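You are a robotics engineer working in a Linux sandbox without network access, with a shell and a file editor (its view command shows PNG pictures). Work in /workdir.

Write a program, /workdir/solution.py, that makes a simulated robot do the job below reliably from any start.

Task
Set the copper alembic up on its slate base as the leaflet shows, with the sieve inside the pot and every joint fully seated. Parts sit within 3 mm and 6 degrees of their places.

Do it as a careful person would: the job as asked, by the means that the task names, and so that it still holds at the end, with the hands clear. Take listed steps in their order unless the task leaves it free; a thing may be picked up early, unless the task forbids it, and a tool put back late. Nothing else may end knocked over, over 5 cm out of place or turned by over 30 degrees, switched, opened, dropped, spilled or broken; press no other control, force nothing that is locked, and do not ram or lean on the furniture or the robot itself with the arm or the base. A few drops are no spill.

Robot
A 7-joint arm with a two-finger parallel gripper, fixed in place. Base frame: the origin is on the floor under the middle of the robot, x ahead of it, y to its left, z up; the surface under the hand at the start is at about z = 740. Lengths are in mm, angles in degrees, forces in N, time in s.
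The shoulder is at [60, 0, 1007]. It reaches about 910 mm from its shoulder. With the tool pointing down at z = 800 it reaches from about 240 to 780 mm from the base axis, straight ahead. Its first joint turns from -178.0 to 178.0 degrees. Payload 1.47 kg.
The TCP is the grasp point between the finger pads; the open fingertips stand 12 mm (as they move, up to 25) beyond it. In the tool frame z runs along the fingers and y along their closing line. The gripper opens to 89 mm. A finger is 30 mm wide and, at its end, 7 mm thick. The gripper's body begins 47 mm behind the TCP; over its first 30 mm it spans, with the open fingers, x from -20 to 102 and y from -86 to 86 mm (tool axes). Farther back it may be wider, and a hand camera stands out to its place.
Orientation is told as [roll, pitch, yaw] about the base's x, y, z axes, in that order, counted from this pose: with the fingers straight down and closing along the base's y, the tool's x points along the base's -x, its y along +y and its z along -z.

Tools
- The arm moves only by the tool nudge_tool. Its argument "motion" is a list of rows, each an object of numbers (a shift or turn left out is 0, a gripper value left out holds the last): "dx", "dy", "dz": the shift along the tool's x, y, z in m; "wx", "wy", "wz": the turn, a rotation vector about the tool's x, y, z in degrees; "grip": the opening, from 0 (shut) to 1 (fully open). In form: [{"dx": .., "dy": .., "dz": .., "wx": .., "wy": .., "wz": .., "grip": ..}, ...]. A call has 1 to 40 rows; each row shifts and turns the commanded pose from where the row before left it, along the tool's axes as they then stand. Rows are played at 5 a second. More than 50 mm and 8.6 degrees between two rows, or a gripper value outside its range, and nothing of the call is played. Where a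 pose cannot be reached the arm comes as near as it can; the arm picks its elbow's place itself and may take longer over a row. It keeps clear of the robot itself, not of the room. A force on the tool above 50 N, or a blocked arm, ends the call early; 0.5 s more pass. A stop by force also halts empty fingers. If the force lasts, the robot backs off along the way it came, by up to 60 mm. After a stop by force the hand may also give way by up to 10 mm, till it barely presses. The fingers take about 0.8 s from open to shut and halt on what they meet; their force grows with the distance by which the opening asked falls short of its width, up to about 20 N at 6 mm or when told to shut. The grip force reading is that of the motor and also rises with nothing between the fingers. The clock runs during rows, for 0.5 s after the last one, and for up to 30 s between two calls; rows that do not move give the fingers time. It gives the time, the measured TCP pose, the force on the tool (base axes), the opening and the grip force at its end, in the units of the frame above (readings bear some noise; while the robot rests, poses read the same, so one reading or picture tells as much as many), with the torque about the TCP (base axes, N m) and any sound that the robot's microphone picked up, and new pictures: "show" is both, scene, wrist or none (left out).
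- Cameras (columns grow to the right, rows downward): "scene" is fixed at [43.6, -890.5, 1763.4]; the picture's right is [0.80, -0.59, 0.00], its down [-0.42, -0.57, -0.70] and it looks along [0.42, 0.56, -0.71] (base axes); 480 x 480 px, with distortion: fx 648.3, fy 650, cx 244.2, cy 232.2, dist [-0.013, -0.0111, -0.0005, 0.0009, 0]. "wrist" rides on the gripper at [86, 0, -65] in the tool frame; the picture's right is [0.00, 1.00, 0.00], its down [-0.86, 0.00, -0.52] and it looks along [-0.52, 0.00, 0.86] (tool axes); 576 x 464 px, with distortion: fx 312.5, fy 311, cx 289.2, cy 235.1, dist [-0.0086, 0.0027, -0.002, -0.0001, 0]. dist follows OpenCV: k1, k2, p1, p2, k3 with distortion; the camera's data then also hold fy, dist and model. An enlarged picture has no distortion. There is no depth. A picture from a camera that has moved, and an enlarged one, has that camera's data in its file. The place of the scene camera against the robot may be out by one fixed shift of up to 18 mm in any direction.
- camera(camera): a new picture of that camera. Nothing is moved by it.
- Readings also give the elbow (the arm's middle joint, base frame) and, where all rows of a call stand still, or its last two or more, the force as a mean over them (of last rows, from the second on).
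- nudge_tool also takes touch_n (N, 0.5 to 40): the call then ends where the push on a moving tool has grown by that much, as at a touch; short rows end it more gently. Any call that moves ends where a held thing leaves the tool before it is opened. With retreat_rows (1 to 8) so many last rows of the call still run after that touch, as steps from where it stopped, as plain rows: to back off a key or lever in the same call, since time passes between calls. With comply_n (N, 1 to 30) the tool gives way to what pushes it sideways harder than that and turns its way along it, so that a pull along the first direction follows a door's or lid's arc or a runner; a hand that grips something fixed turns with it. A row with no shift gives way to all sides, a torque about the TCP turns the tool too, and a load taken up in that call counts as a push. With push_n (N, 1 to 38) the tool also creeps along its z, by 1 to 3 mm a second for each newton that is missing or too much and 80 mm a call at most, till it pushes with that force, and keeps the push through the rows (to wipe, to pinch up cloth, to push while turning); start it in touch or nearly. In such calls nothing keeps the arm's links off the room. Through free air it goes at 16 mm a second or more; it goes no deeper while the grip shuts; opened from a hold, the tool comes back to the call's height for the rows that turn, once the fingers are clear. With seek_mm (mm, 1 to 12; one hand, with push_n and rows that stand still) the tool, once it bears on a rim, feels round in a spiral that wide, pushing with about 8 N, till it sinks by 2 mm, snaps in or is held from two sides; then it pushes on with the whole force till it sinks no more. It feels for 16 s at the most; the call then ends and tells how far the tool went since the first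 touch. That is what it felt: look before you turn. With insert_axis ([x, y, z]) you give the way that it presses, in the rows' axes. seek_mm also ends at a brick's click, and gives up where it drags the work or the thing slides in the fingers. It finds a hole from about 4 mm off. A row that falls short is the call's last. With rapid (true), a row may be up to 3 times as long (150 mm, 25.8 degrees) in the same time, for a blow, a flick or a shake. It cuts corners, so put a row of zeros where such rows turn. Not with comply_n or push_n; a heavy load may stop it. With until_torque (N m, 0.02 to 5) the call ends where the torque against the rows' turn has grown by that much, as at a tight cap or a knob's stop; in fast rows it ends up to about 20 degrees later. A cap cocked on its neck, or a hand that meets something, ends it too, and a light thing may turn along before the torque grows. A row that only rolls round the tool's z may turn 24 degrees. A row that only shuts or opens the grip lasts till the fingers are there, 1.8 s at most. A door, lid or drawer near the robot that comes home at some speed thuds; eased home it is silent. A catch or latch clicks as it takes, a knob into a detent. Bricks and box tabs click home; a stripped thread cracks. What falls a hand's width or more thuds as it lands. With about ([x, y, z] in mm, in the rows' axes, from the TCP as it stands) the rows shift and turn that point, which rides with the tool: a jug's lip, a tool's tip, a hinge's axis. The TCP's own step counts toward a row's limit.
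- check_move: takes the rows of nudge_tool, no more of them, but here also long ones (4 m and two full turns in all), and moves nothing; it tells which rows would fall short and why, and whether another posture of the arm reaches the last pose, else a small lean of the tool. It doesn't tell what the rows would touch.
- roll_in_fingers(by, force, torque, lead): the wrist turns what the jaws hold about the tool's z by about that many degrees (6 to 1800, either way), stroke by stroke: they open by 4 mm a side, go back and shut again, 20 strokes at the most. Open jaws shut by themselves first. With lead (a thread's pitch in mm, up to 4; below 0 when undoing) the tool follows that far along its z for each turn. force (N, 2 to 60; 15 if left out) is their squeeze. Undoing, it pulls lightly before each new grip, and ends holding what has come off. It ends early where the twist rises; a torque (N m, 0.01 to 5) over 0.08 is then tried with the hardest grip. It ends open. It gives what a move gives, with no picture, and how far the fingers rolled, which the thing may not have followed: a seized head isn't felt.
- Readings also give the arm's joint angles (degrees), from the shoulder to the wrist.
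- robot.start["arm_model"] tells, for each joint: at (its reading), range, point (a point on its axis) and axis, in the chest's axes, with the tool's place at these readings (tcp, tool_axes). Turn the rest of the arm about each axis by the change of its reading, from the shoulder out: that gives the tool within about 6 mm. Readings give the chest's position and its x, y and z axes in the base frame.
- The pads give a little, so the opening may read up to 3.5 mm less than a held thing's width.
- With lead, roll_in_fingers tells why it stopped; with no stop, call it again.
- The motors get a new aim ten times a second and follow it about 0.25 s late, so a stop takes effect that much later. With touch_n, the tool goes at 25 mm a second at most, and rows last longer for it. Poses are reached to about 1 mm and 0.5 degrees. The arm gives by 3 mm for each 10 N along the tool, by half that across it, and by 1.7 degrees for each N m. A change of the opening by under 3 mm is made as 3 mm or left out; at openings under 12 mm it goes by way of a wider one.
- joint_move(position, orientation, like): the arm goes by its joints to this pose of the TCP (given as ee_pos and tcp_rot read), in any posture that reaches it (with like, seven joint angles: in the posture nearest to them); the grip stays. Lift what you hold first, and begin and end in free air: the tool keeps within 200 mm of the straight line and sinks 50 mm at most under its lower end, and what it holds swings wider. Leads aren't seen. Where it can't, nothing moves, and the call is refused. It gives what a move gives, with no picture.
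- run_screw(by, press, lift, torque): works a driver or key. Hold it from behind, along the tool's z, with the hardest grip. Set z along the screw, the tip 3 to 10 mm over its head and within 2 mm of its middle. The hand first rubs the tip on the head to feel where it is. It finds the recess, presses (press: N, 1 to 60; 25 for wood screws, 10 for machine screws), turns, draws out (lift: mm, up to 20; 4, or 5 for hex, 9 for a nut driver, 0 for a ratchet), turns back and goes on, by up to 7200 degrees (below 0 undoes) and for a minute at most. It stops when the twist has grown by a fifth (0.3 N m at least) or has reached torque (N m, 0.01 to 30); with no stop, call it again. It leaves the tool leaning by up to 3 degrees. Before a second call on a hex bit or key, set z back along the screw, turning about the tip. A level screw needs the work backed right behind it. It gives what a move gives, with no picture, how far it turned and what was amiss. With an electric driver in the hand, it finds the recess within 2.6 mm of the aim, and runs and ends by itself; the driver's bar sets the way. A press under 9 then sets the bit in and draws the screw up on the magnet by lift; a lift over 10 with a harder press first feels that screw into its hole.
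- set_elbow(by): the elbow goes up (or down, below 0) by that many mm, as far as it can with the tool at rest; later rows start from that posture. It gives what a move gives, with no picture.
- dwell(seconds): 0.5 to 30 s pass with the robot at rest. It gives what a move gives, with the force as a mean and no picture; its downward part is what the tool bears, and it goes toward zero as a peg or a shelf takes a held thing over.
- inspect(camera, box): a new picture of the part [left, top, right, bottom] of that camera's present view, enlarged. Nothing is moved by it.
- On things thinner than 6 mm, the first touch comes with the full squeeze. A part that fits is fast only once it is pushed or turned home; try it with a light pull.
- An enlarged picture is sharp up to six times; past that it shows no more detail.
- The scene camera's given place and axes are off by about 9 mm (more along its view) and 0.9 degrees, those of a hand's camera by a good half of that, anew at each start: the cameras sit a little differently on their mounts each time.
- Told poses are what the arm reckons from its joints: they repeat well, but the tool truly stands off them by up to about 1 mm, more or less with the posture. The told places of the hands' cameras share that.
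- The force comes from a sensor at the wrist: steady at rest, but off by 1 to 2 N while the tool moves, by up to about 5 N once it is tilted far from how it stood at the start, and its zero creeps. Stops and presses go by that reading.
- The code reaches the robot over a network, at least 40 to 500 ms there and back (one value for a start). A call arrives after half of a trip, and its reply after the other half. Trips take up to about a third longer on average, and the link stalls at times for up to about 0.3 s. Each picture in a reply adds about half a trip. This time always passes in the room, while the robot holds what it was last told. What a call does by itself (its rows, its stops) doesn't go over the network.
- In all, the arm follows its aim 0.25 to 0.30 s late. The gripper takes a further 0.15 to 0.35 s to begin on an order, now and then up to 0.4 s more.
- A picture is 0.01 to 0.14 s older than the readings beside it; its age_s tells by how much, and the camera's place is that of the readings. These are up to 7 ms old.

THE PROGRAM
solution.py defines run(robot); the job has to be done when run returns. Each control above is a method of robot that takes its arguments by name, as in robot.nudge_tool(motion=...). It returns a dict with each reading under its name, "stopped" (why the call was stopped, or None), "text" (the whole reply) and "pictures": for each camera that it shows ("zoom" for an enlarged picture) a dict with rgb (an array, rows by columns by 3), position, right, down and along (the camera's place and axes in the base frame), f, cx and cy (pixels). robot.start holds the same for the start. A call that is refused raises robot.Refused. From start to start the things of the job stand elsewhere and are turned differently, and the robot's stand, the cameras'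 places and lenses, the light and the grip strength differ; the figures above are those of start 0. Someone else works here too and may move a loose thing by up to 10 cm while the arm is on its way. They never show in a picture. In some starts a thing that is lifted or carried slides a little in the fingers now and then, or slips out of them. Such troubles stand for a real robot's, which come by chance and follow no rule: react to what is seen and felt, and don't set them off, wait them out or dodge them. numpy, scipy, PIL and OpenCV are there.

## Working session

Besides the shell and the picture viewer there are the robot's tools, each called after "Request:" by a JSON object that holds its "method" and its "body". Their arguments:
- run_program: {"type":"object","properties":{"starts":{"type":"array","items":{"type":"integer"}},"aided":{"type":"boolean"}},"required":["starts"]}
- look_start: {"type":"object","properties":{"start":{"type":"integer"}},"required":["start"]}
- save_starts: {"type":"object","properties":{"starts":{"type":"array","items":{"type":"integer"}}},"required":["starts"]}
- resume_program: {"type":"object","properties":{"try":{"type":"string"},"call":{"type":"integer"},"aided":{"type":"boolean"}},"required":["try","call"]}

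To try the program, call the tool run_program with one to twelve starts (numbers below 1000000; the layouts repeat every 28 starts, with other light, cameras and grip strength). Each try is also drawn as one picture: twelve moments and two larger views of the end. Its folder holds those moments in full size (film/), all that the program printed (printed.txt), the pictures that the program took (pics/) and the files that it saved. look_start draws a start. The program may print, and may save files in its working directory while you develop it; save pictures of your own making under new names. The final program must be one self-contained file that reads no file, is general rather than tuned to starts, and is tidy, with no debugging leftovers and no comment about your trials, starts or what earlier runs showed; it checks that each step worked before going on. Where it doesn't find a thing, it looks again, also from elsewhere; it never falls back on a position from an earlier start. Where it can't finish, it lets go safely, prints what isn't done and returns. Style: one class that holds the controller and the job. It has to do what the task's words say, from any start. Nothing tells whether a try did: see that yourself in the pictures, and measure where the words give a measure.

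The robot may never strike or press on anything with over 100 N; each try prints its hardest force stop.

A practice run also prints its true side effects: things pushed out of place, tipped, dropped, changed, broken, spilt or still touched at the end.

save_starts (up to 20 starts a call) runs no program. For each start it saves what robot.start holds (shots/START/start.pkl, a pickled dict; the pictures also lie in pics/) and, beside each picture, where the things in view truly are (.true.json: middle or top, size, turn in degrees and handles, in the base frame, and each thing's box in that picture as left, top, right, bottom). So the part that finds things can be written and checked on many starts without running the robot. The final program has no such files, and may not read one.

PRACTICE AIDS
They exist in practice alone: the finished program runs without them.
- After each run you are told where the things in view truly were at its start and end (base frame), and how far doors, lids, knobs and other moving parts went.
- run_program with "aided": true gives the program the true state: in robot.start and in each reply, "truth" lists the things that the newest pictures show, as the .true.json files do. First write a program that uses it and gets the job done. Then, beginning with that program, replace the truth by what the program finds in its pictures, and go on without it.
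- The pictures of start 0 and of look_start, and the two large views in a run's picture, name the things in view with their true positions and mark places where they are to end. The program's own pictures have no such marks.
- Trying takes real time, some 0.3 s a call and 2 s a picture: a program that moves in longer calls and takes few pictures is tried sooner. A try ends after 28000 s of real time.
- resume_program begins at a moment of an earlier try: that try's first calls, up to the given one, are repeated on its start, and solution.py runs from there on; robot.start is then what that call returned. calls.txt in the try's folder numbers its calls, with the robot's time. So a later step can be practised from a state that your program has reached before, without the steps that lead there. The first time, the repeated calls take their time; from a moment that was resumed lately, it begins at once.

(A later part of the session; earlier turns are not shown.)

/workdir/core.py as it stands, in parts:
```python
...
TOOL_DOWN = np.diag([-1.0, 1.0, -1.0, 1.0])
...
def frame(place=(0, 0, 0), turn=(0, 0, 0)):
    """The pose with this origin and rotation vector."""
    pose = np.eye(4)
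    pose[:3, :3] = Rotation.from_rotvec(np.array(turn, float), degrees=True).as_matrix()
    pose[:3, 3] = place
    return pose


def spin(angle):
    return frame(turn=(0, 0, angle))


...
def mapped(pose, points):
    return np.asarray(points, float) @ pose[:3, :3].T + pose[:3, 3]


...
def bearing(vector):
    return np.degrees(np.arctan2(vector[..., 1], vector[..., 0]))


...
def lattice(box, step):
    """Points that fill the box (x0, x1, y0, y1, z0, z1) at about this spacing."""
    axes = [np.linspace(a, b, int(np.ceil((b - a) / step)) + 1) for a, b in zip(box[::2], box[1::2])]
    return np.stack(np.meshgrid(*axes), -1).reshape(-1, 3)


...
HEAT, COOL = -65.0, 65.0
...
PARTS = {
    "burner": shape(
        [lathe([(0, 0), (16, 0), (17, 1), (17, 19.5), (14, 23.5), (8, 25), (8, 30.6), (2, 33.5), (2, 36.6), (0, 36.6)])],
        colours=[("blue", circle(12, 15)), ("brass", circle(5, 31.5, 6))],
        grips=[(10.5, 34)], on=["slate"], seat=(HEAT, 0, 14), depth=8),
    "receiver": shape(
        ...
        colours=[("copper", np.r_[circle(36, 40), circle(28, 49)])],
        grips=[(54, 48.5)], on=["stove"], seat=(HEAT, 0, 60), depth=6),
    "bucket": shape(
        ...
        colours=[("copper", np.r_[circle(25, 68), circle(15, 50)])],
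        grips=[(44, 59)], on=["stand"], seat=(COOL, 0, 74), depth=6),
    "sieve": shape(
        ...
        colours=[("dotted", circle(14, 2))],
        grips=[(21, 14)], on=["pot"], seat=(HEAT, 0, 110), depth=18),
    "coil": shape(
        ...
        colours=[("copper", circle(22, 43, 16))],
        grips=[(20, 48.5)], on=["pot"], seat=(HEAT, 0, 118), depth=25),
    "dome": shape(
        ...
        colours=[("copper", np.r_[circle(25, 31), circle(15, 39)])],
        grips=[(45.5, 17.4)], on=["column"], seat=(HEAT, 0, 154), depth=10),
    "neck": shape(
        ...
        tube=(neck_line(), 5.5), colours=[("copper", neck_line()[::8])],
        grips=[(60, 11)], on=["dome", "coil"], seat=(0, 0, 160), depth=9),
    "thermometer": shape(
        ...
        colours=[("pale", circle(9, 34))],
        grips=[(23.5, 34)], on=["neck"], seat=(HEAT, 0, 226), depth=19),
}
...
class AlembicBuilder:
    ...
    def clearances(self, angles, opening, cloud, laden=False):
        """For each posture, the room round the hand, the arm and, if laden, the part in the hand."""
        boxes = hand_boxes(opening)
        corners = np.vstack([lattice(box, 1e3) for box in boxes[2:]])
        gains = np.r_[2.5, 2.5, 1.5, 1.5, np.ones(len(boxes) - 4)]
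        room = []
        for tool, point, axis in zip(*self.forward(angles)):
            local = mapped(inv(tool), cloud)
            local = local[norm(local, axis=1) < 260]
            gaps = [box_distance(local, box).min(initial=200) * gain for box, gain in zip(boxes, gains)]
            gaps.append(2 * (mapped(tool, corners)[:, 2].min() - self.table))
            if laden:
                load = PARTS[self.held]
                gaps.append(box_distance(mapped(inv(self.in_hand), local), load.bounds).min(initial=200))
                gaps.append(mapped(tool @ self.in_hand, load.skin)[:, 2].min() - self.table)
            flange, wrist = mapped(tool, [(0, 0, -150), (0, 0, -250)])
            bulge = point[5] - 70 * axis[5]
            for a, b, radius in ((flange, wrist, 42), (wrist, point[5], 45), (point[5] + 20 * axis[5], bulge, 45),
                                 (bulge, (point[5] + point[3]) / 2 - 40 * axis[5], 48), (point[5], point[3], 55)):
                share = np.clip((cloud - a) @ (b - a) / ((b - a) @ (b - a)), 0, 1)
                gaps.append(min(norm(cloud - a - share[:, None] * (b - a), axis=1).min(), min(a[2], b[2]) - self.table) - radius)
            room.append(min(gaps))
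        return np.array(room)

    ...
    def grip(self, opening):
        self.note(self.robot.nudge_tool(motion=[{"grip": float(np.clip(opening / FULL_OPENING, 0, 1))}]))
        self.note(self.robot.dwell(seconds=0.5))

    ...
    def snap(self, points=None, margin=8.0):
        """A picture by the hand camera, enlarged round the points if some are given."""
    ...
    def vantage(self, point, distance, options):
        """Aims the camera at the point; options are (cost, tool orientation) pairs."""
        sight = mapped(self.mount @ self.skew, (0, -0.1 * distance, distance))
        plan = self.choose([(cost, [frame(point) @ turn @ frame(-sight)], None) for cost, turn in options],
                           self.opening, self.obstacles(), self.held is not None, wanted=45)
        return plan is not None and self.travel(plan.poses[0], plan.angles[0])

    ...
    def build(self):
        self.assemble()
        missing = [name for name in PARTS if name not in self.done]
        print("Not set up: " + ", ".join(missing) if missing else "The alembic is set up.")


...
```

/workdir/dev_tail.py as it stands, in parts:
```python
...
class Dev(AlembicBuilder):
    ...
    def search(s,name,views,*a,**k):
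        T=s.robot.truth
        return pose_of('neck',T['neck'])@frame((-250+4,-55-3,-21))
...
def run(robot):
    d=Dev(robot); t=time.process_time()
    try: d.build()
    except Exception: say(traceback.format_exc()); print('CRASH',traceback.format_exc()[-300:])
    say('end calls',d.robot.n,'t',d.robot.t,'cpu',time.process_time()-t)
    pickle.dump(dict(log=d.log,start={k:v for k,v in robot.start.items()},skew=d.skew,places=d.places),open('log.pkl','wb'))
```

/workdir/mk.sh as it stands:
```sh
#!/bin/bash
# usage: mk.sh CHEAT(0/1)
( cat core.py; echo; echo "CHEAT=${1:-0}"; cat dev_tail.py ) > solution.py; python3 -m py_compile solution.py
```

Request:
{"method": "run_program", "body": {"starts": [4], "aided": true}}

```text
start 4: the program ran to its end; ended at 566 s after 338 calls; force stops 0; side effects: al neck is still touched; picture: runs/009_start4/film.png
truly, at the start (base frame, mm): spirit burner middle [656.0, 286.0, 758.0], turned -147.0 degrees; glass receiver middle [370.0, -242.0, 760.0], turned -74.0 degrees; black stove middle [633.0, -97.0, 766.0], turned 147.0 degrees; brass stand middle [491.0, 273.0, 773.0], turned -117.0 degrees; copper pot middle [501.0, 126.0, 774.0], turned -85.0 degrees; plant sieve middle [390.0, -85.0, 756.0], turned 101.0 degrees; copper column middle [380.0, 143.0, 763.0], turned -4.0 degrees; onion dome middle [385.0, 61.0, 769.0], turned 174.0 degrees; cooling bucket middle [389.0, -364.0, 776.0], turned -141.0 degrees; cooling coil middle [650.0, -316.0, 763.0], turned 9.0 degrees; swan neck middle [565.0, -340.0, 803.0], turned -90.0 degrees; dial thermometer middle [395.0, -179.0, 757.0], turned 43.0 degrees; blue capped bottle middle [370.0, 374.0, 777.0], turned -90.0 degrees; pink capped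 bottle middle [434.0, 374.0, 777.0], turned -90.0 degrees; slate alembic base middle [510.0, -90.0, 751.0], turned -90.0 degrees; orange capped bottle middle [370.0, 437.0, 777.0], turned -90.0 degrees
truly, at the end (base frame, mm): spirit burner middle [510.0, -25.0, 772.0], turned -166.0 degrees; glass receiver middle [511.0, -155.0, 774.0], turned -45.0 degrees; black stove middle [511.0, -25.0, 780.0], turned 165.0 degrees; brass stand middle [510.0, -155.0, 787.0], turned -166.0 degrees; copper pot middle [511.0, -26.0, 833.0], turned -90.0 degrees; copper column middle [511.0, -26.0, 880.0], turned -30.0 degrees; onion dome middle [511.0, -26.0, 922.0], turned 165.0 degrees; cooling bucket middle [510.0, -155.0, 849.0], turned -106.0 degrees; cooling coil middle [509.0, -156.0, 853.0], turned 164.0 degrees; swan neck middle [565.0, -340.0, 849.0], turned -90.0 degrees; dial thermometer middle [395.0, -179.0, 757.0], turned 43.0 degrees; slate alembic base middle [510.0, -90.0, 751.0], turned -90.0 degrees; alembic leaflet middle [827.0, -153.0, 873.0], turned -91.0 degrees
Not set up: neck, thermometer
```

```bash
cd /workdir; sed -n '/install stove/,$p' runs/009_start4/dbg.txt | grep -v '> take\|< put\|< install\|> put' | cut -c1-200
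```

```text
> install stove call 134 t 221
  < plan stove w59 lean0 r32 c1 q[-10.0, 34.0, 0.0, 100.0, 0.0, 46.0, 68.0] w68.9
       fit stove [37] u0.46 d [-0.1, 1.7, 0.0] [0.0, 0.0, -0.0] err [0.9, 0.7, 0.0] tilt 0.0/0
       fit stove [38] u0.41 d [0.4, -0.1, 0.0] [0.0, 0.0, -0.0] err [1.2, 0.5, 0.0] tilt 0.0/0
       fit stove [39] u0.44 d [-0.0, -0.5, 0.0] [0.7, 0.2, -0.0] err [1.7, 0.6, -0.0] tilt 0.7/0
       fit stove [40] u0.47 d [-0.1, -0.5, -0.1] [0.6, 0.1, -0.0] err [1.5, 0.6, -0.3] tilt 0.6/0
  < take stove True w58.8
       fit stove [41] u0.47 d [0.3, -0.4, 0.2] [0.6, 0.4, 0.0] err [1.0, 0.4, -0.6] tilt 0.7/0
       fit slate [42] u0.82 d [-0.5, -0.4, 0.0] [0.0, 0.0, -0.0] 
      touch: False off goal [0.5, 0.4, 7.5] F [-0.2, 0.7, 0.6] call 153
       fit stove [43] u0.47 d [-0.2, 0.4, 0.0] [0.0, -0.0, -0.0] err [1.3, 0.5, -0.4] tilt 0.1/0
> install bucket call 157 t 262
  < plan bucket w59 lean0 r65 c1 q[-48.0, 18.0, 0.0, 123.0, 0.0, 39.0, 63.0] w72.9
       fit bucket [44] u0.55 d [0.5, 0.7, 0.0] [0.0, 0.0, -0.0] err [1.5, -0.3, 0.0] tilt 0.0/0
       fit bucket [45] u0.77 d [0.2, 0.7, 0.0] [0.0, 0.0, -0.0] err [1.7, 0.3, 0.0] tilt 0.0/0
       fit bucket [46] u0.77 d [-1.0, -0.5, 0.9] [0.0, -0.0, 0.0] err [2.3, 1.2, -0.9] tilt 0.0/0
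       fit bucket [47] u0.82 d [-1.1, -0.5, 0.8] [0.0, -0.0, 0.0] err [2.4, 0.5, -1.3] tilt 0.1/0
  < take bucket True w58.4
       fit bucket [48] u0.78 d [-0.8, -0.1, 0.7] [-0.0, 0.1, 0.0] err [0.2, 1.5, -1.3] tilt 0.1/0
       fit stand [49] u0.64 d [-0.7, -0.3, 0.0] [0.0, -0.0, -0.0] err [0.9, 0.0, 0.0] tilt 0.1/0
      touch: False off goal [-0.2, 0.2, 6.7] F [0.0, 0.5, 1.2] call 182
       fit bucket [50] u0.57 d [0.4, -0.4, 0.0] [0.0, 0.0, -0.0] err [1.2, -0.2, -0.2] tilt 0.2/0
> install pot call 186 t 305
  < plan pot w48.5 lean0 r76 c1 q[16.0, 11.0, 0.0, 130.0, 0.0, 38.0, 56.0] w72.9
       fit pot [51] u0.55 d [0.2, 1.3, 0.0] [0.0, 0.0, 0.0] err [1.2, 0.3, 0.0] tilt 0.0/0
       fit pot [52] u0.56 d [0.5, -0.2, 0.0] [0.0, 0.0, 0.0] err [1.7, 0.1, 0.0] tilt 0.0/0
       fit pot [53] u0.69 d [-0.0, -0.3, -0.1] [-0.8, -0.9, 0.0] err [1.7, 0.1, 0.1] tilt 1.2/0
       fit pot [54] u0.74 d [0.3, -0.3, -0.2] [-0.9, -1.1, 0.0] err [2.1, -0.1, -0.2] tilt 1.5/0
  < take pot True w48.1
       fit pot [55] u0.74 d [0.4, -0.3, -0.5] [-1.0, -1.0, 0.0] err [1.8, 0.2, 0.2] tilt 1.5/0
       fit stove [56] u0.52 d [1.1, -1.7, 0.0] [0.0, -0.0, -0.0] err [2.4, -1.1, -0.4] tilt 0.1/0
      touch: False off goal [-0.4, 0.3, 6.9] F [-0.1, 0.7, -1.2] call 207
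       fit pot [57] u0.57 d [0.1, 0.8, 0.0] [-0.0, 0.0, 0.0] err [1.1, 0.9, 0.0] tilt 0.1/0
> install sieve call 211 t 344
  < plan sieve w14 lean0 r31 c1 q[-15.0, -2.0, -0.0, 155.0, 0.0, 27.0, 49.0] w62.4
       fit sieve [58] u0.45 d [-0.5, 1.3, 0.0] [0.0, 0.0, 0.0] err [0.5, 0.3, 0.0] tilt 0.0/0
       fit sieve [59] u0.54 d [0.4, 0.0, 0.0] [0.0, 0.0, 0.0] err [0.9, 0.4, 0.0] tilt 0.0/0
       fit sieve [60] u0.56 d [-0.1, -0.2, 0.4] [1.1, 0.7, 0.0] err [0.5, 0.8, -0.4] tilt 1.3/0
       fit sieve [61] u0.52 d [-0.0, 0.0, 0.2] [1.0, 0.7, 0.0] err [1.1, 0.5, -0.2] tilt 1.2/0
  < take sieve True w13.7
       fit sieve [62] u0.69 d [-0.3, -0.3, 0.1] [0.8, 1.0, 0.0] err [0.4, 1.8, -0.3] tilt 1.4/0
       fit pot [63] u0.57 d [-0.1, -0.3, 0.0] [-0.0, 0.0, 0.0] err [1.0, 0.6, 0.0] tilt 0.1/0
      touch: False off goal [0.2, 0.5, 9.9] F [-0.5, 0.5, 1.6] call 233
       fit sieve [64] u0.68 d [-0.4, 0.1, 0.0] [-0.0, -0.0, 0.0] err [-0.3, 1.1, -0.1] tilt 0.2/0
> install coil call 237 t 384
  < plan coil w20 lean0 r25 c9 q[-32.0, 63.0, -0.0, 50.0, -0.0, 67.0, -131.0] w27.5
       fit coil [65] u0.63 d [0.3, 0.5, 0.0] [-0.0, -0.0, -0.4] err [1.3, -0.5, 0.0] tilt 90.0/90
       fit coil [66] u0.62 d [-0.3, -0.1, 0.0] [0.0, 0.0, -0.2] err [1.0, -0.6, 0.0] tilt 90.0/90
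       fit coil [67] u0.65 d [-0.3, 0.0, 0.4] [0.3, 0.0, -0.0] err [1.1, -0.8, -0.4] tilt 90.3/90
       fit coil [68] u0.73 d [0.0, -0.2, 0.5] [0.4, 0.0, -0.0] err [0.6, -1.3, -0.3] tilt 90.3/90
  < take coil True w17.6
       fit coil [69] u0.72 d [0.7, -0.1, 0.8] [-0.1, 0.0, 0.0] err [1.4, 2.1, 1.9] tilt 0.3/1
      touch: False off goal [0.0, 0.5, 10.8] F [-0.4, -0.3, 1.4] call 263
       fit coil [70] u0.49 d [0.5, 1.9, 0.0] [0.0, -0.0, -0.0] err [2.3, 3.1, 2.9] tilt 0.2/0
> install column call 267 t 453
  < plan column w48.5 lean0 r36 c1 q[24.0, -0.0, -0.0, 153.0, 0.0, 27.0, 73.0] w34.0
       fit column [71] u0.48 d [0.3, 1.4, 0.0] [0.0, 0.0, 0.0] err [1.3, 0.4, 0.0] tilt 0.0/0
       fit column [72] u0.53 d [-0.3, 0.1, 0.0] [0.0, 0.0, 0.0] err [1.0, 0.5, 0.0] tilt 0.0/0
       fit column [73] u0.63 d [0.4, 0.1, 0.1] [-0.6, -0.5, -0.0] err [1.1, -0.0, -0.1] tilt 0.8/0
       fit column [74] u0.69 d [-0.7, -0.0, 0.4] [-0.3, -0.3, -0.0] err [-0.3, 1.2, -0.7] tilt 0.4/0
  < take column True w48.1
       fit column [75] u0.68 d [-0.7, -0.1, 0.8] [-0.4, -0.1, -0.0] err [0.4, 1.6, -0.9] tilt 0.3/0
       fit pot [76] u0.56 d [-0.4, 0.3, 0.0] [-0.0, 0.0, 0.0] err [0.5, 0.9, 0.0] tilt 0.1/0
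      touch: False off goal [0.1, 0.1, 6.9] F [0.3, 0.3, 0.7] call 290
       fit column [77] u0.47 d [0.5, -0.4, 0.0] [-0.0, -0.0, -0.0] err [1.1, 0.6, -0.0] tilt 0.0/0
> install dome call 294 t 502
  < plan dome w17.4 lean0 r35 c1 q[10.0, -9.0, -0.0, 156.0, 0.0, 32.0, 76.0] w61.9
       fit dome [78] u0.62 d [0.2, 1.0, 0.0] [0.0, 0.0, -0.0] err [1.2, 0.0, 0.0] tilt 0.0/0
       fit dome [79] u0.64 d [0.3, -0.0, 0.0] [0.0, 0.0, -0.0] err [1.5, -0.0, 0.0] tilt 0.0/0
       fit dome [80] u0.71 d [0.1, -0.2, -0.1] [0.6, 0.4, 0.0] err [0.7, -0.0, 0.1] tilt 0.7/0
       fit dome [81] u0.76 d [-0.0, 0.1, -0.3] [0.7, 0.4, 0.0] err [1.3, 0.1, 0.4] tilt 0.9/0
  < take dome True w18.1
       fit dome [82] u0.79 d [-0.0, -0.0, -0.1] [0.7, 0.3, 0.0] err [0.7, 0.6, 0.4] tilt 0.7/0
       fit column [83] u0.45 d [-0.9, -0.1, 0.0] [-0.0, -0.0, -0.0] err [0.2, 0.5, -0.0] tilt 0.0/0
      touch: False off goal [0.5, -0.6, 7.1] F [-0.2, 0.4, 0.7] call 320
       fit dome [84] u0.63 d [0.1, 0.4, 0.0] [0.0, -0.0, -0.0] err [0.8, 0.2, 0.2] tilt 0.1/0
> install neck call 324 t 545
  < plan neck w11 lean0 r57 c1 q[-34.0, 34.0, 0.0, 90.0, 0.0, 56.0, 56.0] w31.3
       fit neck [85] u0.65 d [0.3, 1.5, -0.0] [0.0, 0.0, -0.3] err [1.3, 0.5, 0.5] tilt 0.0/0
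       fit neck [86] u0.67 d [0.1, 0.2, -0.0] [0.0, 0.0, -0.1] err [1.4, 0.7, 0.5] tilt 0.0/0
       fit neck [87] u0.69 d [-3.1, -0.1, 2.2] [4.5, 0.2, 0.0] err [1.4, 3.9, -2.7] tilt 4.5/0
       fit neck [88] u0.69 d [-3.4, 0.0, 3.3] [4.1, 0.3, 0.0] err [1.4, 4.4, -3.7] tilt 4.1/0
  < take neck True w9.7
    < travel  False w9.7
end calls 338 t 565.9 cpu 23.416552199
```

View /workdir/runs/009_start4/film.png

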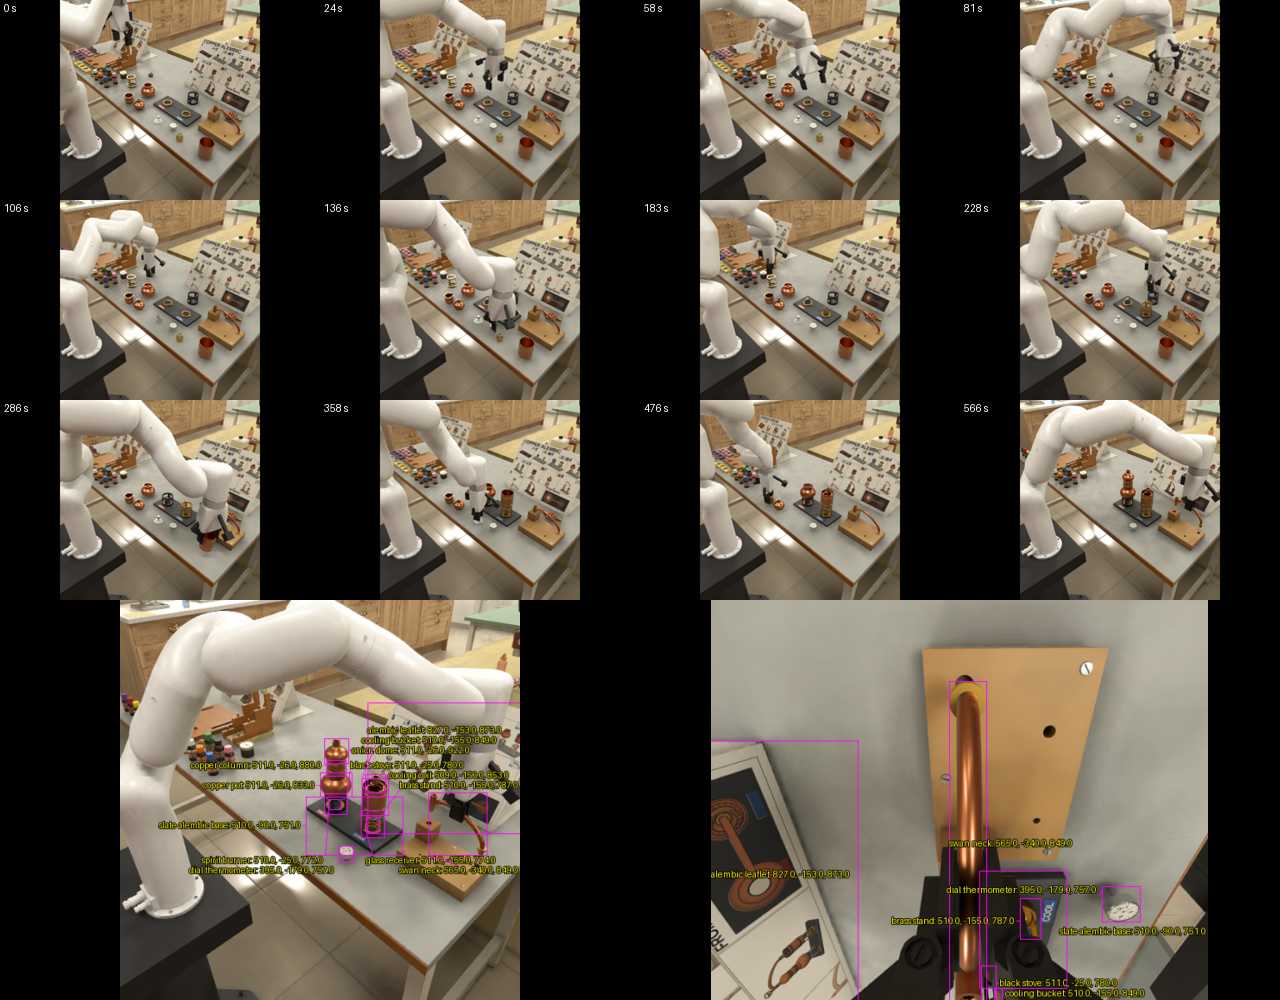

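```bash
cd /workdir; python3 - <<'E'
s=open('core.py').read()
a=s.index('            if laden:\n'); b=s.index('            flange, wrist =')
s=s[:a]+'''            if laden:
                load = mapped(tool @ self.in_hand, PARTS[self.held].skin)
                gaps += [tree.query(load, distance_upper_bound=80)[0].min(), load[:, 2].min() - self.table]
'''+s[b:]
s=s.replace('''        room = []
        for tool, point, axis''','''        room, tree = [], laden and cKDTree(cloud)
        for tool, point, axis''')
for a,b in (('(HEAT, 0, 60)','(HEAT, 0, 59.3)'),('(COOL, 0, 74)','(COOL, 0, 73.3)'),('(HEAT, 0, 110)','(HEAT, 0, 112)'),('(HEAT, 0, 118)','(HEAT, 0, 117.3)'),('(HEAT, 0, 154)','(HEAT, 0, 153.3)'),('(0, 0, 160)','(0, 0, 159.3)'),('(HEAT, 0, 226)','(HEAT, 0, 225.3)')):
    assert a in s; s=s.replace(a,b)
open('core.py','w').write(s)
s=open('dev_tail.py').read()
s=s.replace("    try: d.build()\n","""    try:
        d.build()
        if EXTRA and not d.held:
            sl=d.places['slate']; d.stack=[('extra','')]; d.grip(88)
            for z,dist in ((60,260),(190,200)):
              for az in (-35,0,35):
                for x in (HEAT,COOL):
                    pt=mapped(sl,(x,0,z)); op=[(abs(m)+abs(p-85)*0.5,spin(bearing(pt)+180+az+m)@frame(turn=(0,p,0))@TOOL_DOWN) for m in (0,10,-10) for p in (65,75,85,95,105)]
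                    if d.vantage(pt,dist,op): d.snap(pt+lattice((-35,35,-35,35,-60,60),200),0)
""")
open('dev_tail.py','w').write(s)
E
sed -i 's/echo "CHEAT=${1:-0}"/echo "CHEAT=${1:-0}; EXTRA=${2:-0}"/' mk.sh; ./mk.sh 1 1
cat > st.py <<'E'
import sys,re
# brief digest of a dev log
for f in sys.argv[1:]:
    print('==',f)
    for l in open(f+'/dbg.txt'):
        l=l.rstrip()
        m=re.search(r'touch: (\w+) off goal \[(.*?), (.*?), (.*?)\]',l)
        if m:
            if abs(float(m[4])-8)>1.5 or abs(float(m[2]))>1.2 or abs(float(m[3]))>1.2: print(cur,l.strip())
            continue
        if '> install' in l or '> set_aside' in l: cur=l.split()[2]
        m=re.search(r'fit (\w+) \[(\d+)\] u([\d.]+) .*err \[(.*?), (.*?), (.*?)\] tilt ([\d.]+)/(\d+)',l)
        if m:
            e=[abs(float(m[i])) for i in (4,5,6)]
            if max(e)>3 or float(m[3])<0.4 or abs(float(m[7])-float(m[8]))>3: print(l[:170])
        elif 'False' in l or 'STOP' in l or 'SOUND' in l or 'look_again' in l or 'set_aside' in l or 'skew' in l or l.startswith('end') or 'Error' in l or 'File' in l or ('hemmed' in l and '[(' in l) or 'NOTE' in l: print(l[:200])
E
```

```text
(no output)
```

Request:
{"method": "run_program", "body": {"starts": [0,2,20], "aided": true}}

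```text
start 0: the program ran to its end; ended at 197 s after 120 calls; force stops 0; side effects: none; picture: runs/010_start0/film.png
truly, at the start (base frame, mm): spirit burner middle [546.0, 139.0, 758.0], turned 98.0 degrees; glass receiver middle [436.0, -246.0, 760.0], turned -80.0 degrees; black stove middle [470.0, -88.0, 766.0], turned 48.0 degrees; brass stand middle [709.0, 190.0, 773.0], turned -179.0 degrees; copper pot middle [476.0, 32.0, 774.0], turned 13.0 degrees; plant sieve middle [474.0, -182.0, 756.0], turned -2.0 degrees; copper column middle [610.0, 46.0, 763.0], turned -31.0 degrees; onion dome middle [711.0, 38.0, 769.0], turned 137.0 degrees; cooling bucket middle [479.0, -516.0, 776.0], turned -83.0 degrees; cooling coil middle [475.0, -460.0, 763.0], turned 43.0 degrees; swan neck middle [665.0, -440.0, 803.0], turned -90.0 degrees; dial thermometer middle [710.0, -502.0, 757.0], turned -35.0 degrees; blue capped bottle middle [470.0, 274.0, 777.0], turned -90.0 degrees; pink capped bottle middle [534.0, 274.0, 777.0], turned -90.0 degrees; orange capped bottle middle [470.0, 337.0, 777.0], turned -90.0 degrees; slate alembic base middle [610.0, -190.0, 751.0], turned -90.0 degrees
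truly, at the end (base frame, mm): spirit burner middle [609.0, -125.0, 772.0], turned 76.0 degrees; glass receiver middle [610.0, -255.0, 774.0], turned -74.0 degrees; black stove middle [470.0, -88.0, 766.0], turned 48.0 degrees; brass stand middle [763.0, 74.0, 775.0], turned 150.0 degrees; copper pot middle [476.0, 32.0, 774.0], turned 13.0 degrees; plant sieve middle [474.0, -182.0, 756.0], turned -2.0 degrees; copper column middle [610.0, 46.0, 763.0], turned -31.0 degrees; onion dome middle [708.0, 32.0, 769.0], turned 135.0 degrees; cooling bucket middle [479.0, -516.0, 776.0], turned -83.0 degrees; cooling coil middle [475.0, -460.0, 763.0], turned 43.0 degrees; swan neck middle [665.0, -440.0, 803.0], turned -90.0 degrees; dial thermometer middle [710.0, -502.0, 757.0], turned -35.0 degrees; coffee bean jar middle [615.0, 300.0, 760.0], turned -90.0 degrees; pink capped bottle middle [534.0, 274.0, 777.0], turned -90.0 degrees; stepped side panel middle [695.0, 380.0, 830.0], turned -90.0 degrees; blue capped bottle middle [470.0, 274.0, 777.0], turned -90.0 degrees
Not set up: stove, stand, pot, bucket, sieve, coil, column, dome, neck, thermometer

start 2: the program ran to its end; ended at 836 s after 449 calls; force stops 0; side effects: none; picture: runs/010_start2/film.png
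truly, at the start (base frame, mm): spirit burner middle [289.0, 340.0, 758.0], turned 116.0 degrees; glass receiver middle [338.0, 239.0, 760.0], turned -143.0 degrees; black stove middle [527.0, 451.0, 766.0], turned 133.0 degrees; brass stand middle [179.0, 760.0, 773.0], turned 98.0 degrees; copper pot middle [151.0, 460.0, 774.0], turned 13.0 degrees; plant sieve middle [279.0, 503.0, 756.0], turned -140.0 degrees; copper column middle [365.0, 573.0, 763.0], turned -163.0 degrees; onion dome middle [216.0, 580.0, 769.0], turned 101.0 degrees; cooling bucket middle [522.0, 67.0, 776.0], turned -7.0 degrees; cooling coil middle [680.0, 294.0, 763.0], turned -105.0 degrees; swan neck middle [640.0, 230.0, 803.0], turned -45.0 degrees; dial thermometer middle [503.0, 165.0, 757.0], turned 171.0 degrees; slate alembic base middle [424.0, 368.0, 751.0], turned -45.0 degrees; alembic leaflet middle [596.0, 646.0, 873.0], turned -45.0 degrees
truly, at the end (base frame, mm): spirit burner middle [378.0, 414.0, 772.0], turned 119.0 degrees; glass receiver middle [470.0, 322.0, 774.0], turned -136.0 degrees; black stove middle [379.0, 413.0, 780.0], turned 150.0 degrees; brass stand middle [470.0, 322.0, 787.0], turned 60.0 degrees; copper pot middle [379.0, 413.0, 833.0], turned -1.0 degrees; copper column middle [379.0, 414.0, 880.0], turned -165.0 degrees; onion dome middle [379.0, 414.0, 922.0], turned 90.0 degrees; cooling bucket middle [469.0, 322.0, 849.0], turned 29.0 degrees; cooling coil middle [469.0, 322.0, 853.0], turned -151.0 degrees; swan neck middle [424.0, 368.0, 941.0], turned -45.0 degrees; dial thermometer middle [378.0, 414.0, 982.0], turned -150.0 degrees; slate alembic base middle [424.0, 368.0, 751.0], turned -45.0 degrees
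The alembic is set up.

start 20: the program ran to its end; ended at 890 s after 478 calls; force stops 0; side effects: none; picture: runs/010_start20/film.png
truly, at the start (base frame, mm): spirit burner middle [270.0, 545.0, 758.0], turned -26.0 degrees; glass receiver middle [530.0, 213.0, 760.0], turned 24.0 degrees; black stove middle [412.0, 350.0, 766.0], turned -85.0 degrees; brass stand middle [388.0, 521.0, 773.0], turned 53.0 degrees; copper pot middle [312.0, 440.0, 774.0], turned -27.0 degrees; plant sieve middle [565.0, 590.0, 756.0], turned 129.0 degrees; copper column middle [345.0, 602.0, 763.0], turned 23.0 degrees; onion dome middle [218.0, 494.0, 769.0], turned 28.0 degrees; cooling bucket middle [721.0, 81.0, 776.0], turned 138.0 degrees; cooling coil middle [609.0, 141.0, 763.0], turned -48.0 degrees; swan neck middle [817.0, 194.0, 803.0], turned -45.0 degrees; dial thermometer middle [740.0, 369.0, 757.0], turned 38.0 degrees; slate alembic base middle [601.0, 332.0, 751.0], turned -45.0 degrees
truly, at the end (base frame, mm): spirit burner middle [555.0, 378.0, 772.0], turned -59.0 degrees; glass receiver middle [647.0, 287.0, 774.0], turned 14.0 degrees; black stove middle [555.0, 379.0, 780.0], turned -73.0 degrees; brass stand middle [647.0, 287.0, 787.0], turned 16.0 degrees; copper pot middle [556.0, 379.0, 833.0], turned -45.0 degrees; copper column middle [556.0, 379.0, 880.0], turned 0.0 degrees; onion dome middle [557.0, 379.0, 922.0], turned -15.0 degrees; cooling bucket middle [647.0, 286.0, 849.0], turned 166.0 degrees; cooling coil middle [647.0, 286.0, 853.0], turned 178.0 degrees; swan neck middle [602.0, 333.0, 941.0], turned -46.0 degrees; dial thermometer middle [557.0, 380.0, 982.0], turned 90.0 degrees; slate alembic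 base middle [601.0, 332.0, 751.0], turned -45.0 degrees; alembic leaflet middle [827.0, 543.0, 873.0], turned -46.0 degrees
The alembic is set up.
```

```bash
cd /workdir; python3 st.py runs/010_start{0,2,20}; sed -n '/install stand/,$p' runs/010_start0/dbg.txt | cut -c1-250; tail -12 runs/010_start0/calls.txt | cut -c1-250
```

```text
== runs/010_start0
   skew [0.2, -2.3, 9.3] [ 0.71  0.51 -0.2 ] slate [609.7, -190.5, 739.3] -89.19
   STOP 120 nudge_tool stopped in row 5: the held thing left the tool; the commanded pose is now the measured one F [-0.3, -0.1, 0.6] w 10.1
    < travel  False w10.1
  < put stand False w10.1
< install stand False w10.1
end calls 120 t 196.5 cpu 8.912058571
== runs/010_start2
   skew [1.0, -3.5, 1.5] [0.44 0.12 0.03] slate [422.9, 368.0, 738.7] -45.14
< hemmed_in  [('coil', 0)] w88.8
> set_aside coil call 52 t 91
< set_aside coil True w20.5
       fit burner [24] u0.56 d [-1.2, 0.1, 0.8] [-0.1, 0.5, -0.0] err [-0.4, -0.4, -3.1] tilt 0.5/0
       fit burner [26] u0.66 d [-2.2, -0.0, 1.4] [-0.4, 1.3, 0.0] err [-2.3, 0.1, -3.5] tilt 1.2/0
stand touch: False off goal [0.9, -0.2, 9.6] F [0.2, 0.0, -0.2] call 177
coil touch: False off goal [-0.3, -0.5, 10.2] F [-0.1, 0.5, -0.2] call 286
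       fit neck [93] u0.73 d [-3.2, 0.0, 4.3] [2.8, 2.9, -0.0] err [-3.9, 3.2, -4.8] tilt 4.0/0
       fit neck [94] u0.71 d [-2.9, -0.1, 4.0] [2.8, 2.8, -0.0] err [-3.4, 3.0, -4.1] tilt 3.9/0
       fit thermometer [99] u0.38 d [-2.3, 0.8, 0.0] [0.0, 0.0, -0.0] err [-1.3, -0.2, 0.0] tilt 0.0/0
end calls 449 t 835.8 cpu 32.09686322
== runs/010_start20
   skew [-3.0, -1.1, 2.4] [ 0.71 -0.07 -0.12] slate [600.9, 333.0, 739.8] -45.03
< hemmed_in  [('thermometer', 0)] w88.9
> set_aside thermometer call 53 t 91
thermometer touch: False off goal [0.5, -0.2, 29.1] F [0.5, 0.1, 0.4] call 78
       fit thermometer [22] u0.25 d [-0.1, 1.9, 0.0] [0.0, 0.0, 0.0] err [1.8, 0.5, 18.1] tilt 0.2/0
    < sharpen thermometer False w48.4
< set_aside thermometer True w48.4
       fit stove [37] u0.02 d [2.2, 0.3, 0.0] [0.0, 0.0, 0.0] err [-37.8, 69.3, 0.0] tilt 0.0/0
    < sharpen stove False w73.7
  < take stove False w73.7
  > look_again stove call 141 t 243
  < look_again stove True w73.7
bucket touch: False off goal [0.5, 0.0, 12.6] F [-0.2, -0.6, -1.0] call 247
       fit bucket [67] u0.40 d [2.9, -0.0, 0.0] [0.0, 0.0, -0.0] err [3.6, 1.2, 4.7] tilt 0.2/0
coil touch: False off goal [-0.1, -0.3, 35.0] F [-0.3, 0.3, -0.8] call 276
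       fit coil [73] u0.32 d [1.8, -1.3, 0.0] [-0.0, -0.0, 0.0] err [5.0, -0.3, 26.8] tilt 0.1/0
    < sharpen coil False w34.1
       fit neck [97] u0.75 d [-1.6, 0.5, 3.2] [0.3, 0.2, 0.1] err [-1.5, 1.6, -4.1] tilt 0.4/1
       fit neck [98] u0.82 d [-1.4, 0.4, 3.3] [0.2, 0.3, -0.0] err [-0.8, 1.4, -3.7] tilt 0.4/1
       fit dome [100] u0.18 d [-1.6, -1.3, 0.0] [0.0, 0.0, 0.0] err [-2.3, -1.2, -0.1] tilt 0.1/0
    < sharpen dome False w9.9
       fit coil [101] u0.45 d [-2.6, 1.4, 0.0] [-0.0, -0.0, 0.0] err [0.6, 2.3, 26.8] tilt 0.1/0
end calls 478 t 890.1 cpu 48.177890327
> install stand call 104 t 171
  < plan stand w55 lean0 r83 c0 q[16.0, 52.0, -0.0, 67.0, -0.0, 62.0, 0.0] w43.9
  > take stand call 104 t 171
       fit stand [30] u0.59 d [-0.7, -0.4, 0.0] [0.0, 0.0, 0.0] err [0.3, -1.4, 0.0] tilt 0.0/0
       fit stand [31] u0.56 d [-0.2, 0.2, 0.0] [0.0, 0.0, 0.0] err [0.1, -1.2, 0.0] tilt 0.0/0
       fit stand [32] u0.60 d [-0.6, 0.5, 0.3] [-0.1, 0.4, -0.0] err [-0.4, -0.6, -0.3] tilt 0.5/0
       fit stand [33] u0.62 d [-0.6, 0.4, 0.3] [-0.1, 0.5, -0.0] err [0.3, -0.9, -0.7] tilt 0.5/0
  < take stand True w54.4
  > put stand call 118 t 193
   STOP 120 nudge_tool stopped in row 5: the held thing left the tool; the commanded pose is now the measured one F [-0.3, -0.1, 0.6] w 10.1
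    < travel  False w10.1
  < put stand False w10.1
< install stand False w10.1
end calls 120 t 196.5 cpu 8.912058571
109 179.9 s inspect
110 181.5 s nudge_tool
111 185.9 s nudge_tool
112 185.9 s inspect
113 187.1 s nudge_tool
114 188.8 s nudge_tool
115 189.9 s dwell
116 190.0 s inspect
117 192.9 s nudge_tool
118 193.0 s inspect
119 194.8 s nudge_tool
120 196.5 s nudge_tool
```

View /workdir/runs/010_start0/film.png

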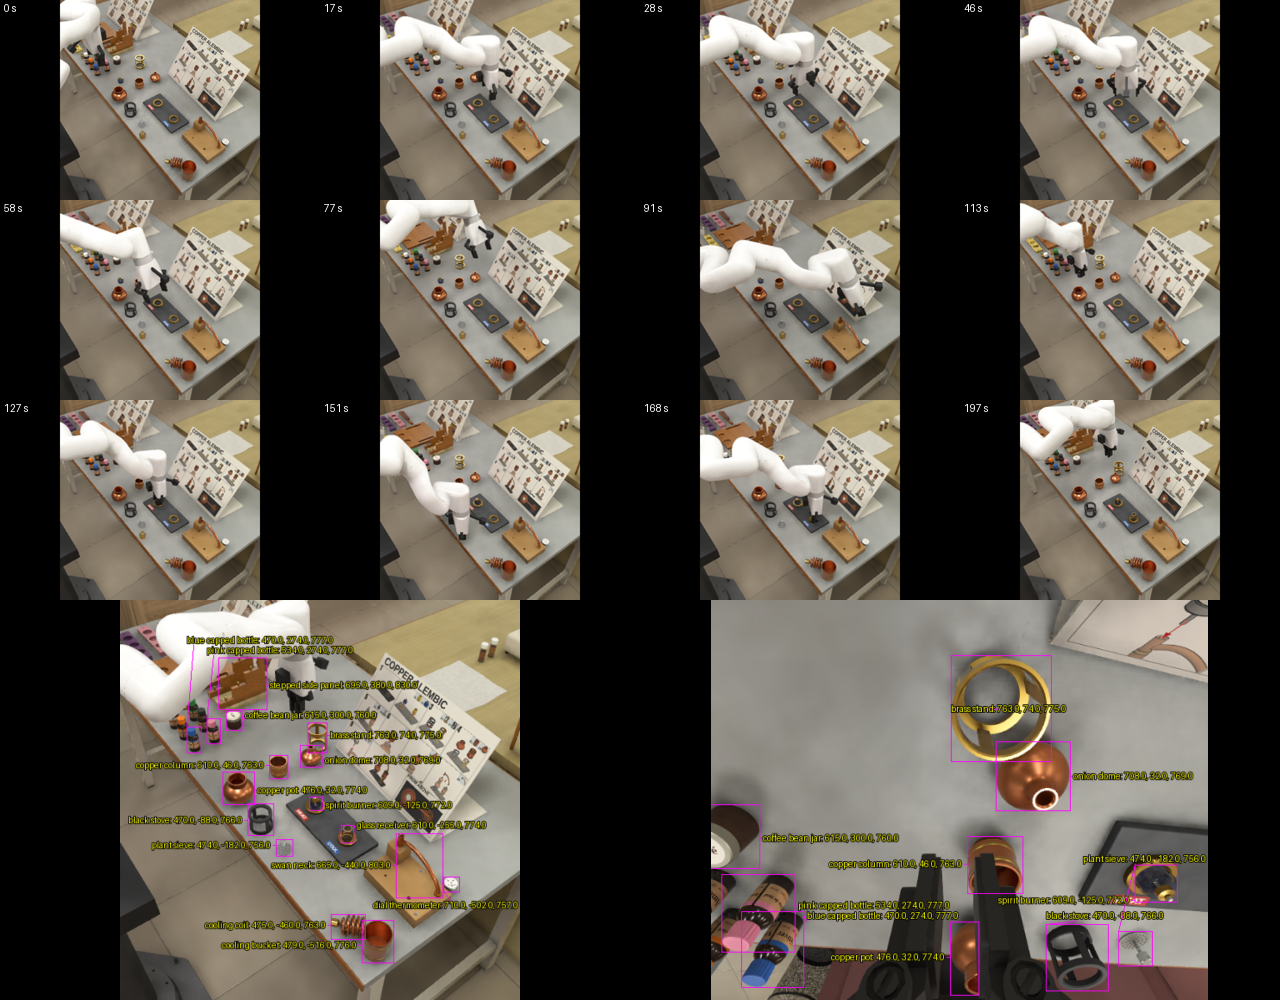

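```bash
cd /workdir; for k in 'set_aside thermometer' 'install bucket' 'install coil' 'install neck' 'install thermometer'; do grep -A16 "> $k" runs/010_start20/dbg.txt | grep 'fit\|touch\|plan\|> inst\|> set' | head -12| cut -c1-170; done; grep -A14 '> install neck' runs/010_start2/dbg.txt | grep 'fit\|touch' | cut -c1-170;  grep -A14 '> install thermo' runs/010_start2/dbg.txt | grep 'fit\|touch' | cut -c1-170
```

```text
> set_aside thermometer call 53 t 91
  < plan thermometer w34 lean24 r42 c10 q[29.0, 58.0, -1.0, 67.0, -3.0, 31.0, 8.0] w88.9
       fit thermometer [16] u0.52 d [-2.1, 1.7, 0.0] [0.0, 0.0, -0.0] err [-1.1, 0.7, 0.0] tilt 0.0/0
       fit thermometer [17] u0.53 d [-0.0, -0.2, 0.0] [0.0, 0.0, -0.0] err [-1.2, 0.5, 0.0] tilt 0.0/0
       fit thermometer [18] u0.53 d [-0.0, 0.0, 0.2] [0.1, -0.0, 0.0] err [-0.2, -0.3, -0.2] tilt 0.1/1
       fit thermometer [19] u0.73 d [0.2, -0.1, 0.0] [0.4, -0.7, 0.1] err [-0.4, -0.3, 0.3] tilt 0.8/1
       fit thermometer [20] u0.75 d [0.8, 0.1, -0.4] [0.7, -0.4, 0.0] err [0.7, -0.1, 0.5] tilt 0.5/1
       fit rest [21] u0.51 d [-0.6, 0.9, 0.0] [0.0, 0.0, 0.0] 
      touch: False off goal [0.5, -0.2, 29.1] F [0.5, 0.1, 0.4] call 78
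       fit thermometer [22] u0.25 d [-0.1, 1.9, 0.0] [0.0, 0.0, 0.0] err [1.8, 0.5, 18.1] tilt 0.2/0
> install receiver call 82 t 143
> install bucket call 226 t 390
  < plan bucket w59 lean0 r47 c0 q[7.0, 49.0, 0.0, 71.0, 0.0, 60.0, 4.0] w62.0
       fit bucket [61] u0.57 d [-0.9, 1.8, 0.0] [0.0, 0.0, 0.0] err [0.1, 0.8, 0.0] tilt 0.0/0
       fit bucket [62] u0.58 d [-1.2, 0.0, 0.0] [0.0, 0.0, 0.0] err [-1.2, 0.8, 0.0] tilt 0.0/0
       fit bucket [63] u0.64 d [-0.6, -0.4, 0.7] [0.0, -0.2, 0.0] err [-1.7, -0.1, -0.7] tilt 0.2/0
       fit bucket [64] u0.80 d [-0.6, -0.3, 0.5] [0.1, -0.3, 0.0] err [-2.2, 0.2, -0.5] tilt 0.3/0
       fit bucket [65] u0.82 d [-0.5, -0.2, 0.5] [0.1, -0.2, -0.0] err [-1.8, -0.9, -0.1] tilt 0.3/0
       fit stand [66] u0.67 d [0.4, -0.2, 0.0] [-0.0, 0.0, 0.0] err [0.2, 0.1, 0.2] tilt 0.4/0
      touch: False off goal [0.5, 0.0, 12.6] F [-0.2, -0.6, -1.0] call 247
       fit bucket [67] u0.40 d [2.9, -0.0, 0.0] [0.0, 0.0, -0.0] err [3.6, 1.2, 4.7] tilt 0.2/0
> install coil call 251 t 431
  < plan coil w20 lean0 r58 c6 q[11.0, 25.0, 0.0, 117.0, -0.0, 38.0, -31.0] w73.7
> install coil call 251 t 431
  < plan coil w20 lean0 r58 c6 q[11.0, 25.0, 0.0, 117.0, -0.0, 38.0, -31.0] w73.7
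       fit coil [68] u0.62 d [-1.5, 0.3, 0.0] [-0.0, 0.0, -0.3] err [-0.5, -0.7, 0.0] tilt 90.0/90
       fit coil [69] u0.64 d [-0.4, -0.1, 0.0] [0.0, -0.0, 0.1] err [-0.9, -0.8, 0.0] tilt 90.0/90
       fit coil [70] u0.67 d [-0.2, -0.2, 0.5] [0.4, -0.5, -0.0] err [-1.1, -0.9, -0.5] tilt 90.6/90
       fit coil [71] u0.76 d [-0.1, -0.1, 0.7] [0.4, -0.5, -0.0] err [-1.8, -1.0, -1.4] tilt 90.5/90
       fit coil [72] u0.73 d [0.1, 0.2, 0.7] [-0.3, 0.0, 0.0] err [-0.4, 1.2, 1.8] tilt 0.3/1
      touch: False off goal [-0.1, -0.3, 35.0] F [-0.3, 0.3, -0.8] call 276
       fit coil [73] u0.32 d [1.8, -1.3, 0.0] [-0.0, -0.0, 0.0] err [5.0, -0.3, 26.8] tilt 0.1/0
> install sieve call 280 t 495
  < plan sieve w14 lean24 r68 c9 q[51.0, 59.0, -2.0, 65.0, -6.0, 33.0, 16.0] w34.1
> install neck call 364 t 644
  < plan neck w11 lean36 r36 c27 q[26.0, 69.0, -8.0, 37.0, -29.0, 63.0, 80.0] w30.8
       fit neck [95] u0.61 d [-1.7, 2.6, -0.0] [0.0, 0.0, -0.0] err [-0.7, 1.6, 0.5] tilt 0.0/0
       fit neck [96] u0.71 d [-1.4, 1.3, -0.0] [0.0, 0.0, -0.0] err [-2.1, 2.9, 0.5] tilt 0.0/0
       fit neck [97] u0.75 d [-1.6, 0.5, 3.2] [0.3, 0.2, 0.1] err [-1.5, 1.6, -4.1] tilt 0.4/1
       fit neck [98] u0.82 d [-1.4, 0.4, 3.3] [0.2, 0.3, -0.0] err [-0.8, 1.4, -3.7] tilt 0.4/1
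       fit neck [99] u0.78 d [-0.0, 0.1, 2.9] [-0.9, -1.3, 0.2] err [-0.5, 1.2, -2.3] tilt 1.4/1
       fit dome [100] u0.18 d [-1.6, -1.3, 0.0] [0.0, 0.0, 0.0] err [-2.3, -1.2, -0.1] tilt 0.1/0
       fit coil [101] u0.45 d [-2.6, 1.4, 0.0] [-0.0, -0.0, 0.0] err [0.6, 2.3, 26.8] tilt 0.1/0
      touch: False off goal [-0.9, 0.5, 7.0] F [-0.2, 0.6, 0.6] call 390
       fit neck [102] u0.71 d [0.2, -0.8, 0.0] [-0.0, 0.0, -0.5] err [-0.6, 0.9, -0.4] tilt 0.2/0
> install thermometer call 394 t 696
  < plan thermometer w34 lean0 r23 c8 q[15.0, 63.0, 0.0, 47.0, 0.0, 70.0, 113.0] w24.9
       fit thermometer [103] u0.52 d [-1.3, 2.0, 0.0] [0.0, 0.0, 0.0] err [-0.3, 1.0, 0.0] tilt 0.0/0
       fit thermometer [104] u0.61 d [-0.1, -0.0, 0.0] [0.0, 0.0, 0.0] err [-0.4, 0.9, 0.0] tilt 0.0/0
       fit thermometer [105] u0.62 d [1.8, 0.2, -1.8] [-1.2, 0.3, -0.0] err [-0.5, -0.9, 1.8] tilt 1.3/0
       fit thermometer [106] u0.50 d [0.4, 0.2, -0.7] [-0.3, 0.3, -0.0] err [-0.2, 0.9, 0.6] tilt 0.4/0
       fit thermometer [107] u0.57 d [0.3, 0.0, -0.5] [-0.4, 0.0, -0.0] err [-0.4, 0.1, 0.7] tilt 0.4/0
       fit neck [108] u0.70 d [0.2, -0.3, 0.0] [-0.0, 0.0, -0.3] err [-0.4, 0.6, -0.4] tilt 0.2/0
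      touch: False off goal [0.1, 0.0, 8.1] F [0.4, 0.1, 0.5] call 418
       fit thermometer [109] u0.47 d [0.2, 0.2, 0.0] [0.0, 0.0, 0.0] err [-0.2, 0.7, 0.2] tilt 0.0/0
       fit neck [91] u0.63 d [-2.3, 1.9, 0.0] [0.0, 0.0, -0.1] err [-1.3, 0.9, 0.5] tilt 0.0/0
       fit neck [92] u0.58 d [-0.2, 0.1, -0.0] [0.0, 0.0, -0.1] err [-1.6, 1.1, 0.5] tilt 0.0/0
       fit neck [93] u0.73 d [-3.2, 0.0, 4.3] [2.8, 2.9, -0.0] err [-3.9, 3.2, -4.8] tilt 4.0/0
       fit neck [94] u0.71 d [-2.9, -0.1, 4.0] [2.8, 2.8, -0.0] err [-3.4, 3.0, -4.1] tilt 3.9/0
       fit neck [95] u0.65 d [0.3, -0.1, 0.8] [0.4, 0.3, -0.0] err [-1.1, 0.4, -1.2] tilt 0.4/0
       fit dome [96] u0.68 d [-0.5, -0.4, 0.0] [0.0, 0.0, -0.0] err [-0.6, -0.4, 0.0] tilt 0.3/0
       fit coil [97] u0.62 d [0.3, -0.5, 0.0] [-0.0, -0.0, 0.0] err [-1.9, 0.3, 0.9] tilt 0.2/0
      touch: False off goal [-0.1, 0.6, 8.1] F [-0.3, 0.6, 0.5] call 371
       fit neck [98] u0.75 d [0.5, -0.7, -0.0] [-0.0, -0.0, -0.1] err [-0.7, 0.7, -0.4] tilt 0.1/0
       fit thermometer [99] u0.38 d [-2.3, 0.8, 0.0] [0.0, 0.0, -0.0] err [-1.3, -0.2, 0.0] tilt 0.0/0
       fit thermometer [100] u0.51 d [0.3, -0.3, 0.0] [0.0, 0.0, -0.0] err [-0.9, -0.5, 0.0] tilt 0.0/0
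       fit thermometer [101] u0.49 d [-0.6, 0.4, 0.6] [-0.2, 0.3, -0.0] err [-1.2, 0.1, -0.6] tilt 0.4/0
       fit thermometer [102] u0.50 d [-0.1, 0.4, 0.1] [-0.5, 0.2, -0.0] err [-0.3, -0.3, 0.2] tilt 0.5/0
       fit thermometer [103] u0.62 d [-0.6, 0.3, 0.4] [-0.3, 0.2, -0.0] err [-0.8, -0.2, -0.9] tilt 0.2/0
       fit neck [104] u0.68 d [0.1, -0.1, -0.0] [0.0, -0.0, 0.7] err [-0.7, 0.6, -0.4] tilt 0.1/0
      touch: False off goal [0.0, 0.3, 8.7] F [0.0, 0.0, 0.7] call 401
       fit thermometer [105] u0.57 d [-1.0, 0.1, 0.0] [0.0, -0.0, -0.0] err [-1.6, 0.2, -0.3] tilt 0.2/0
```

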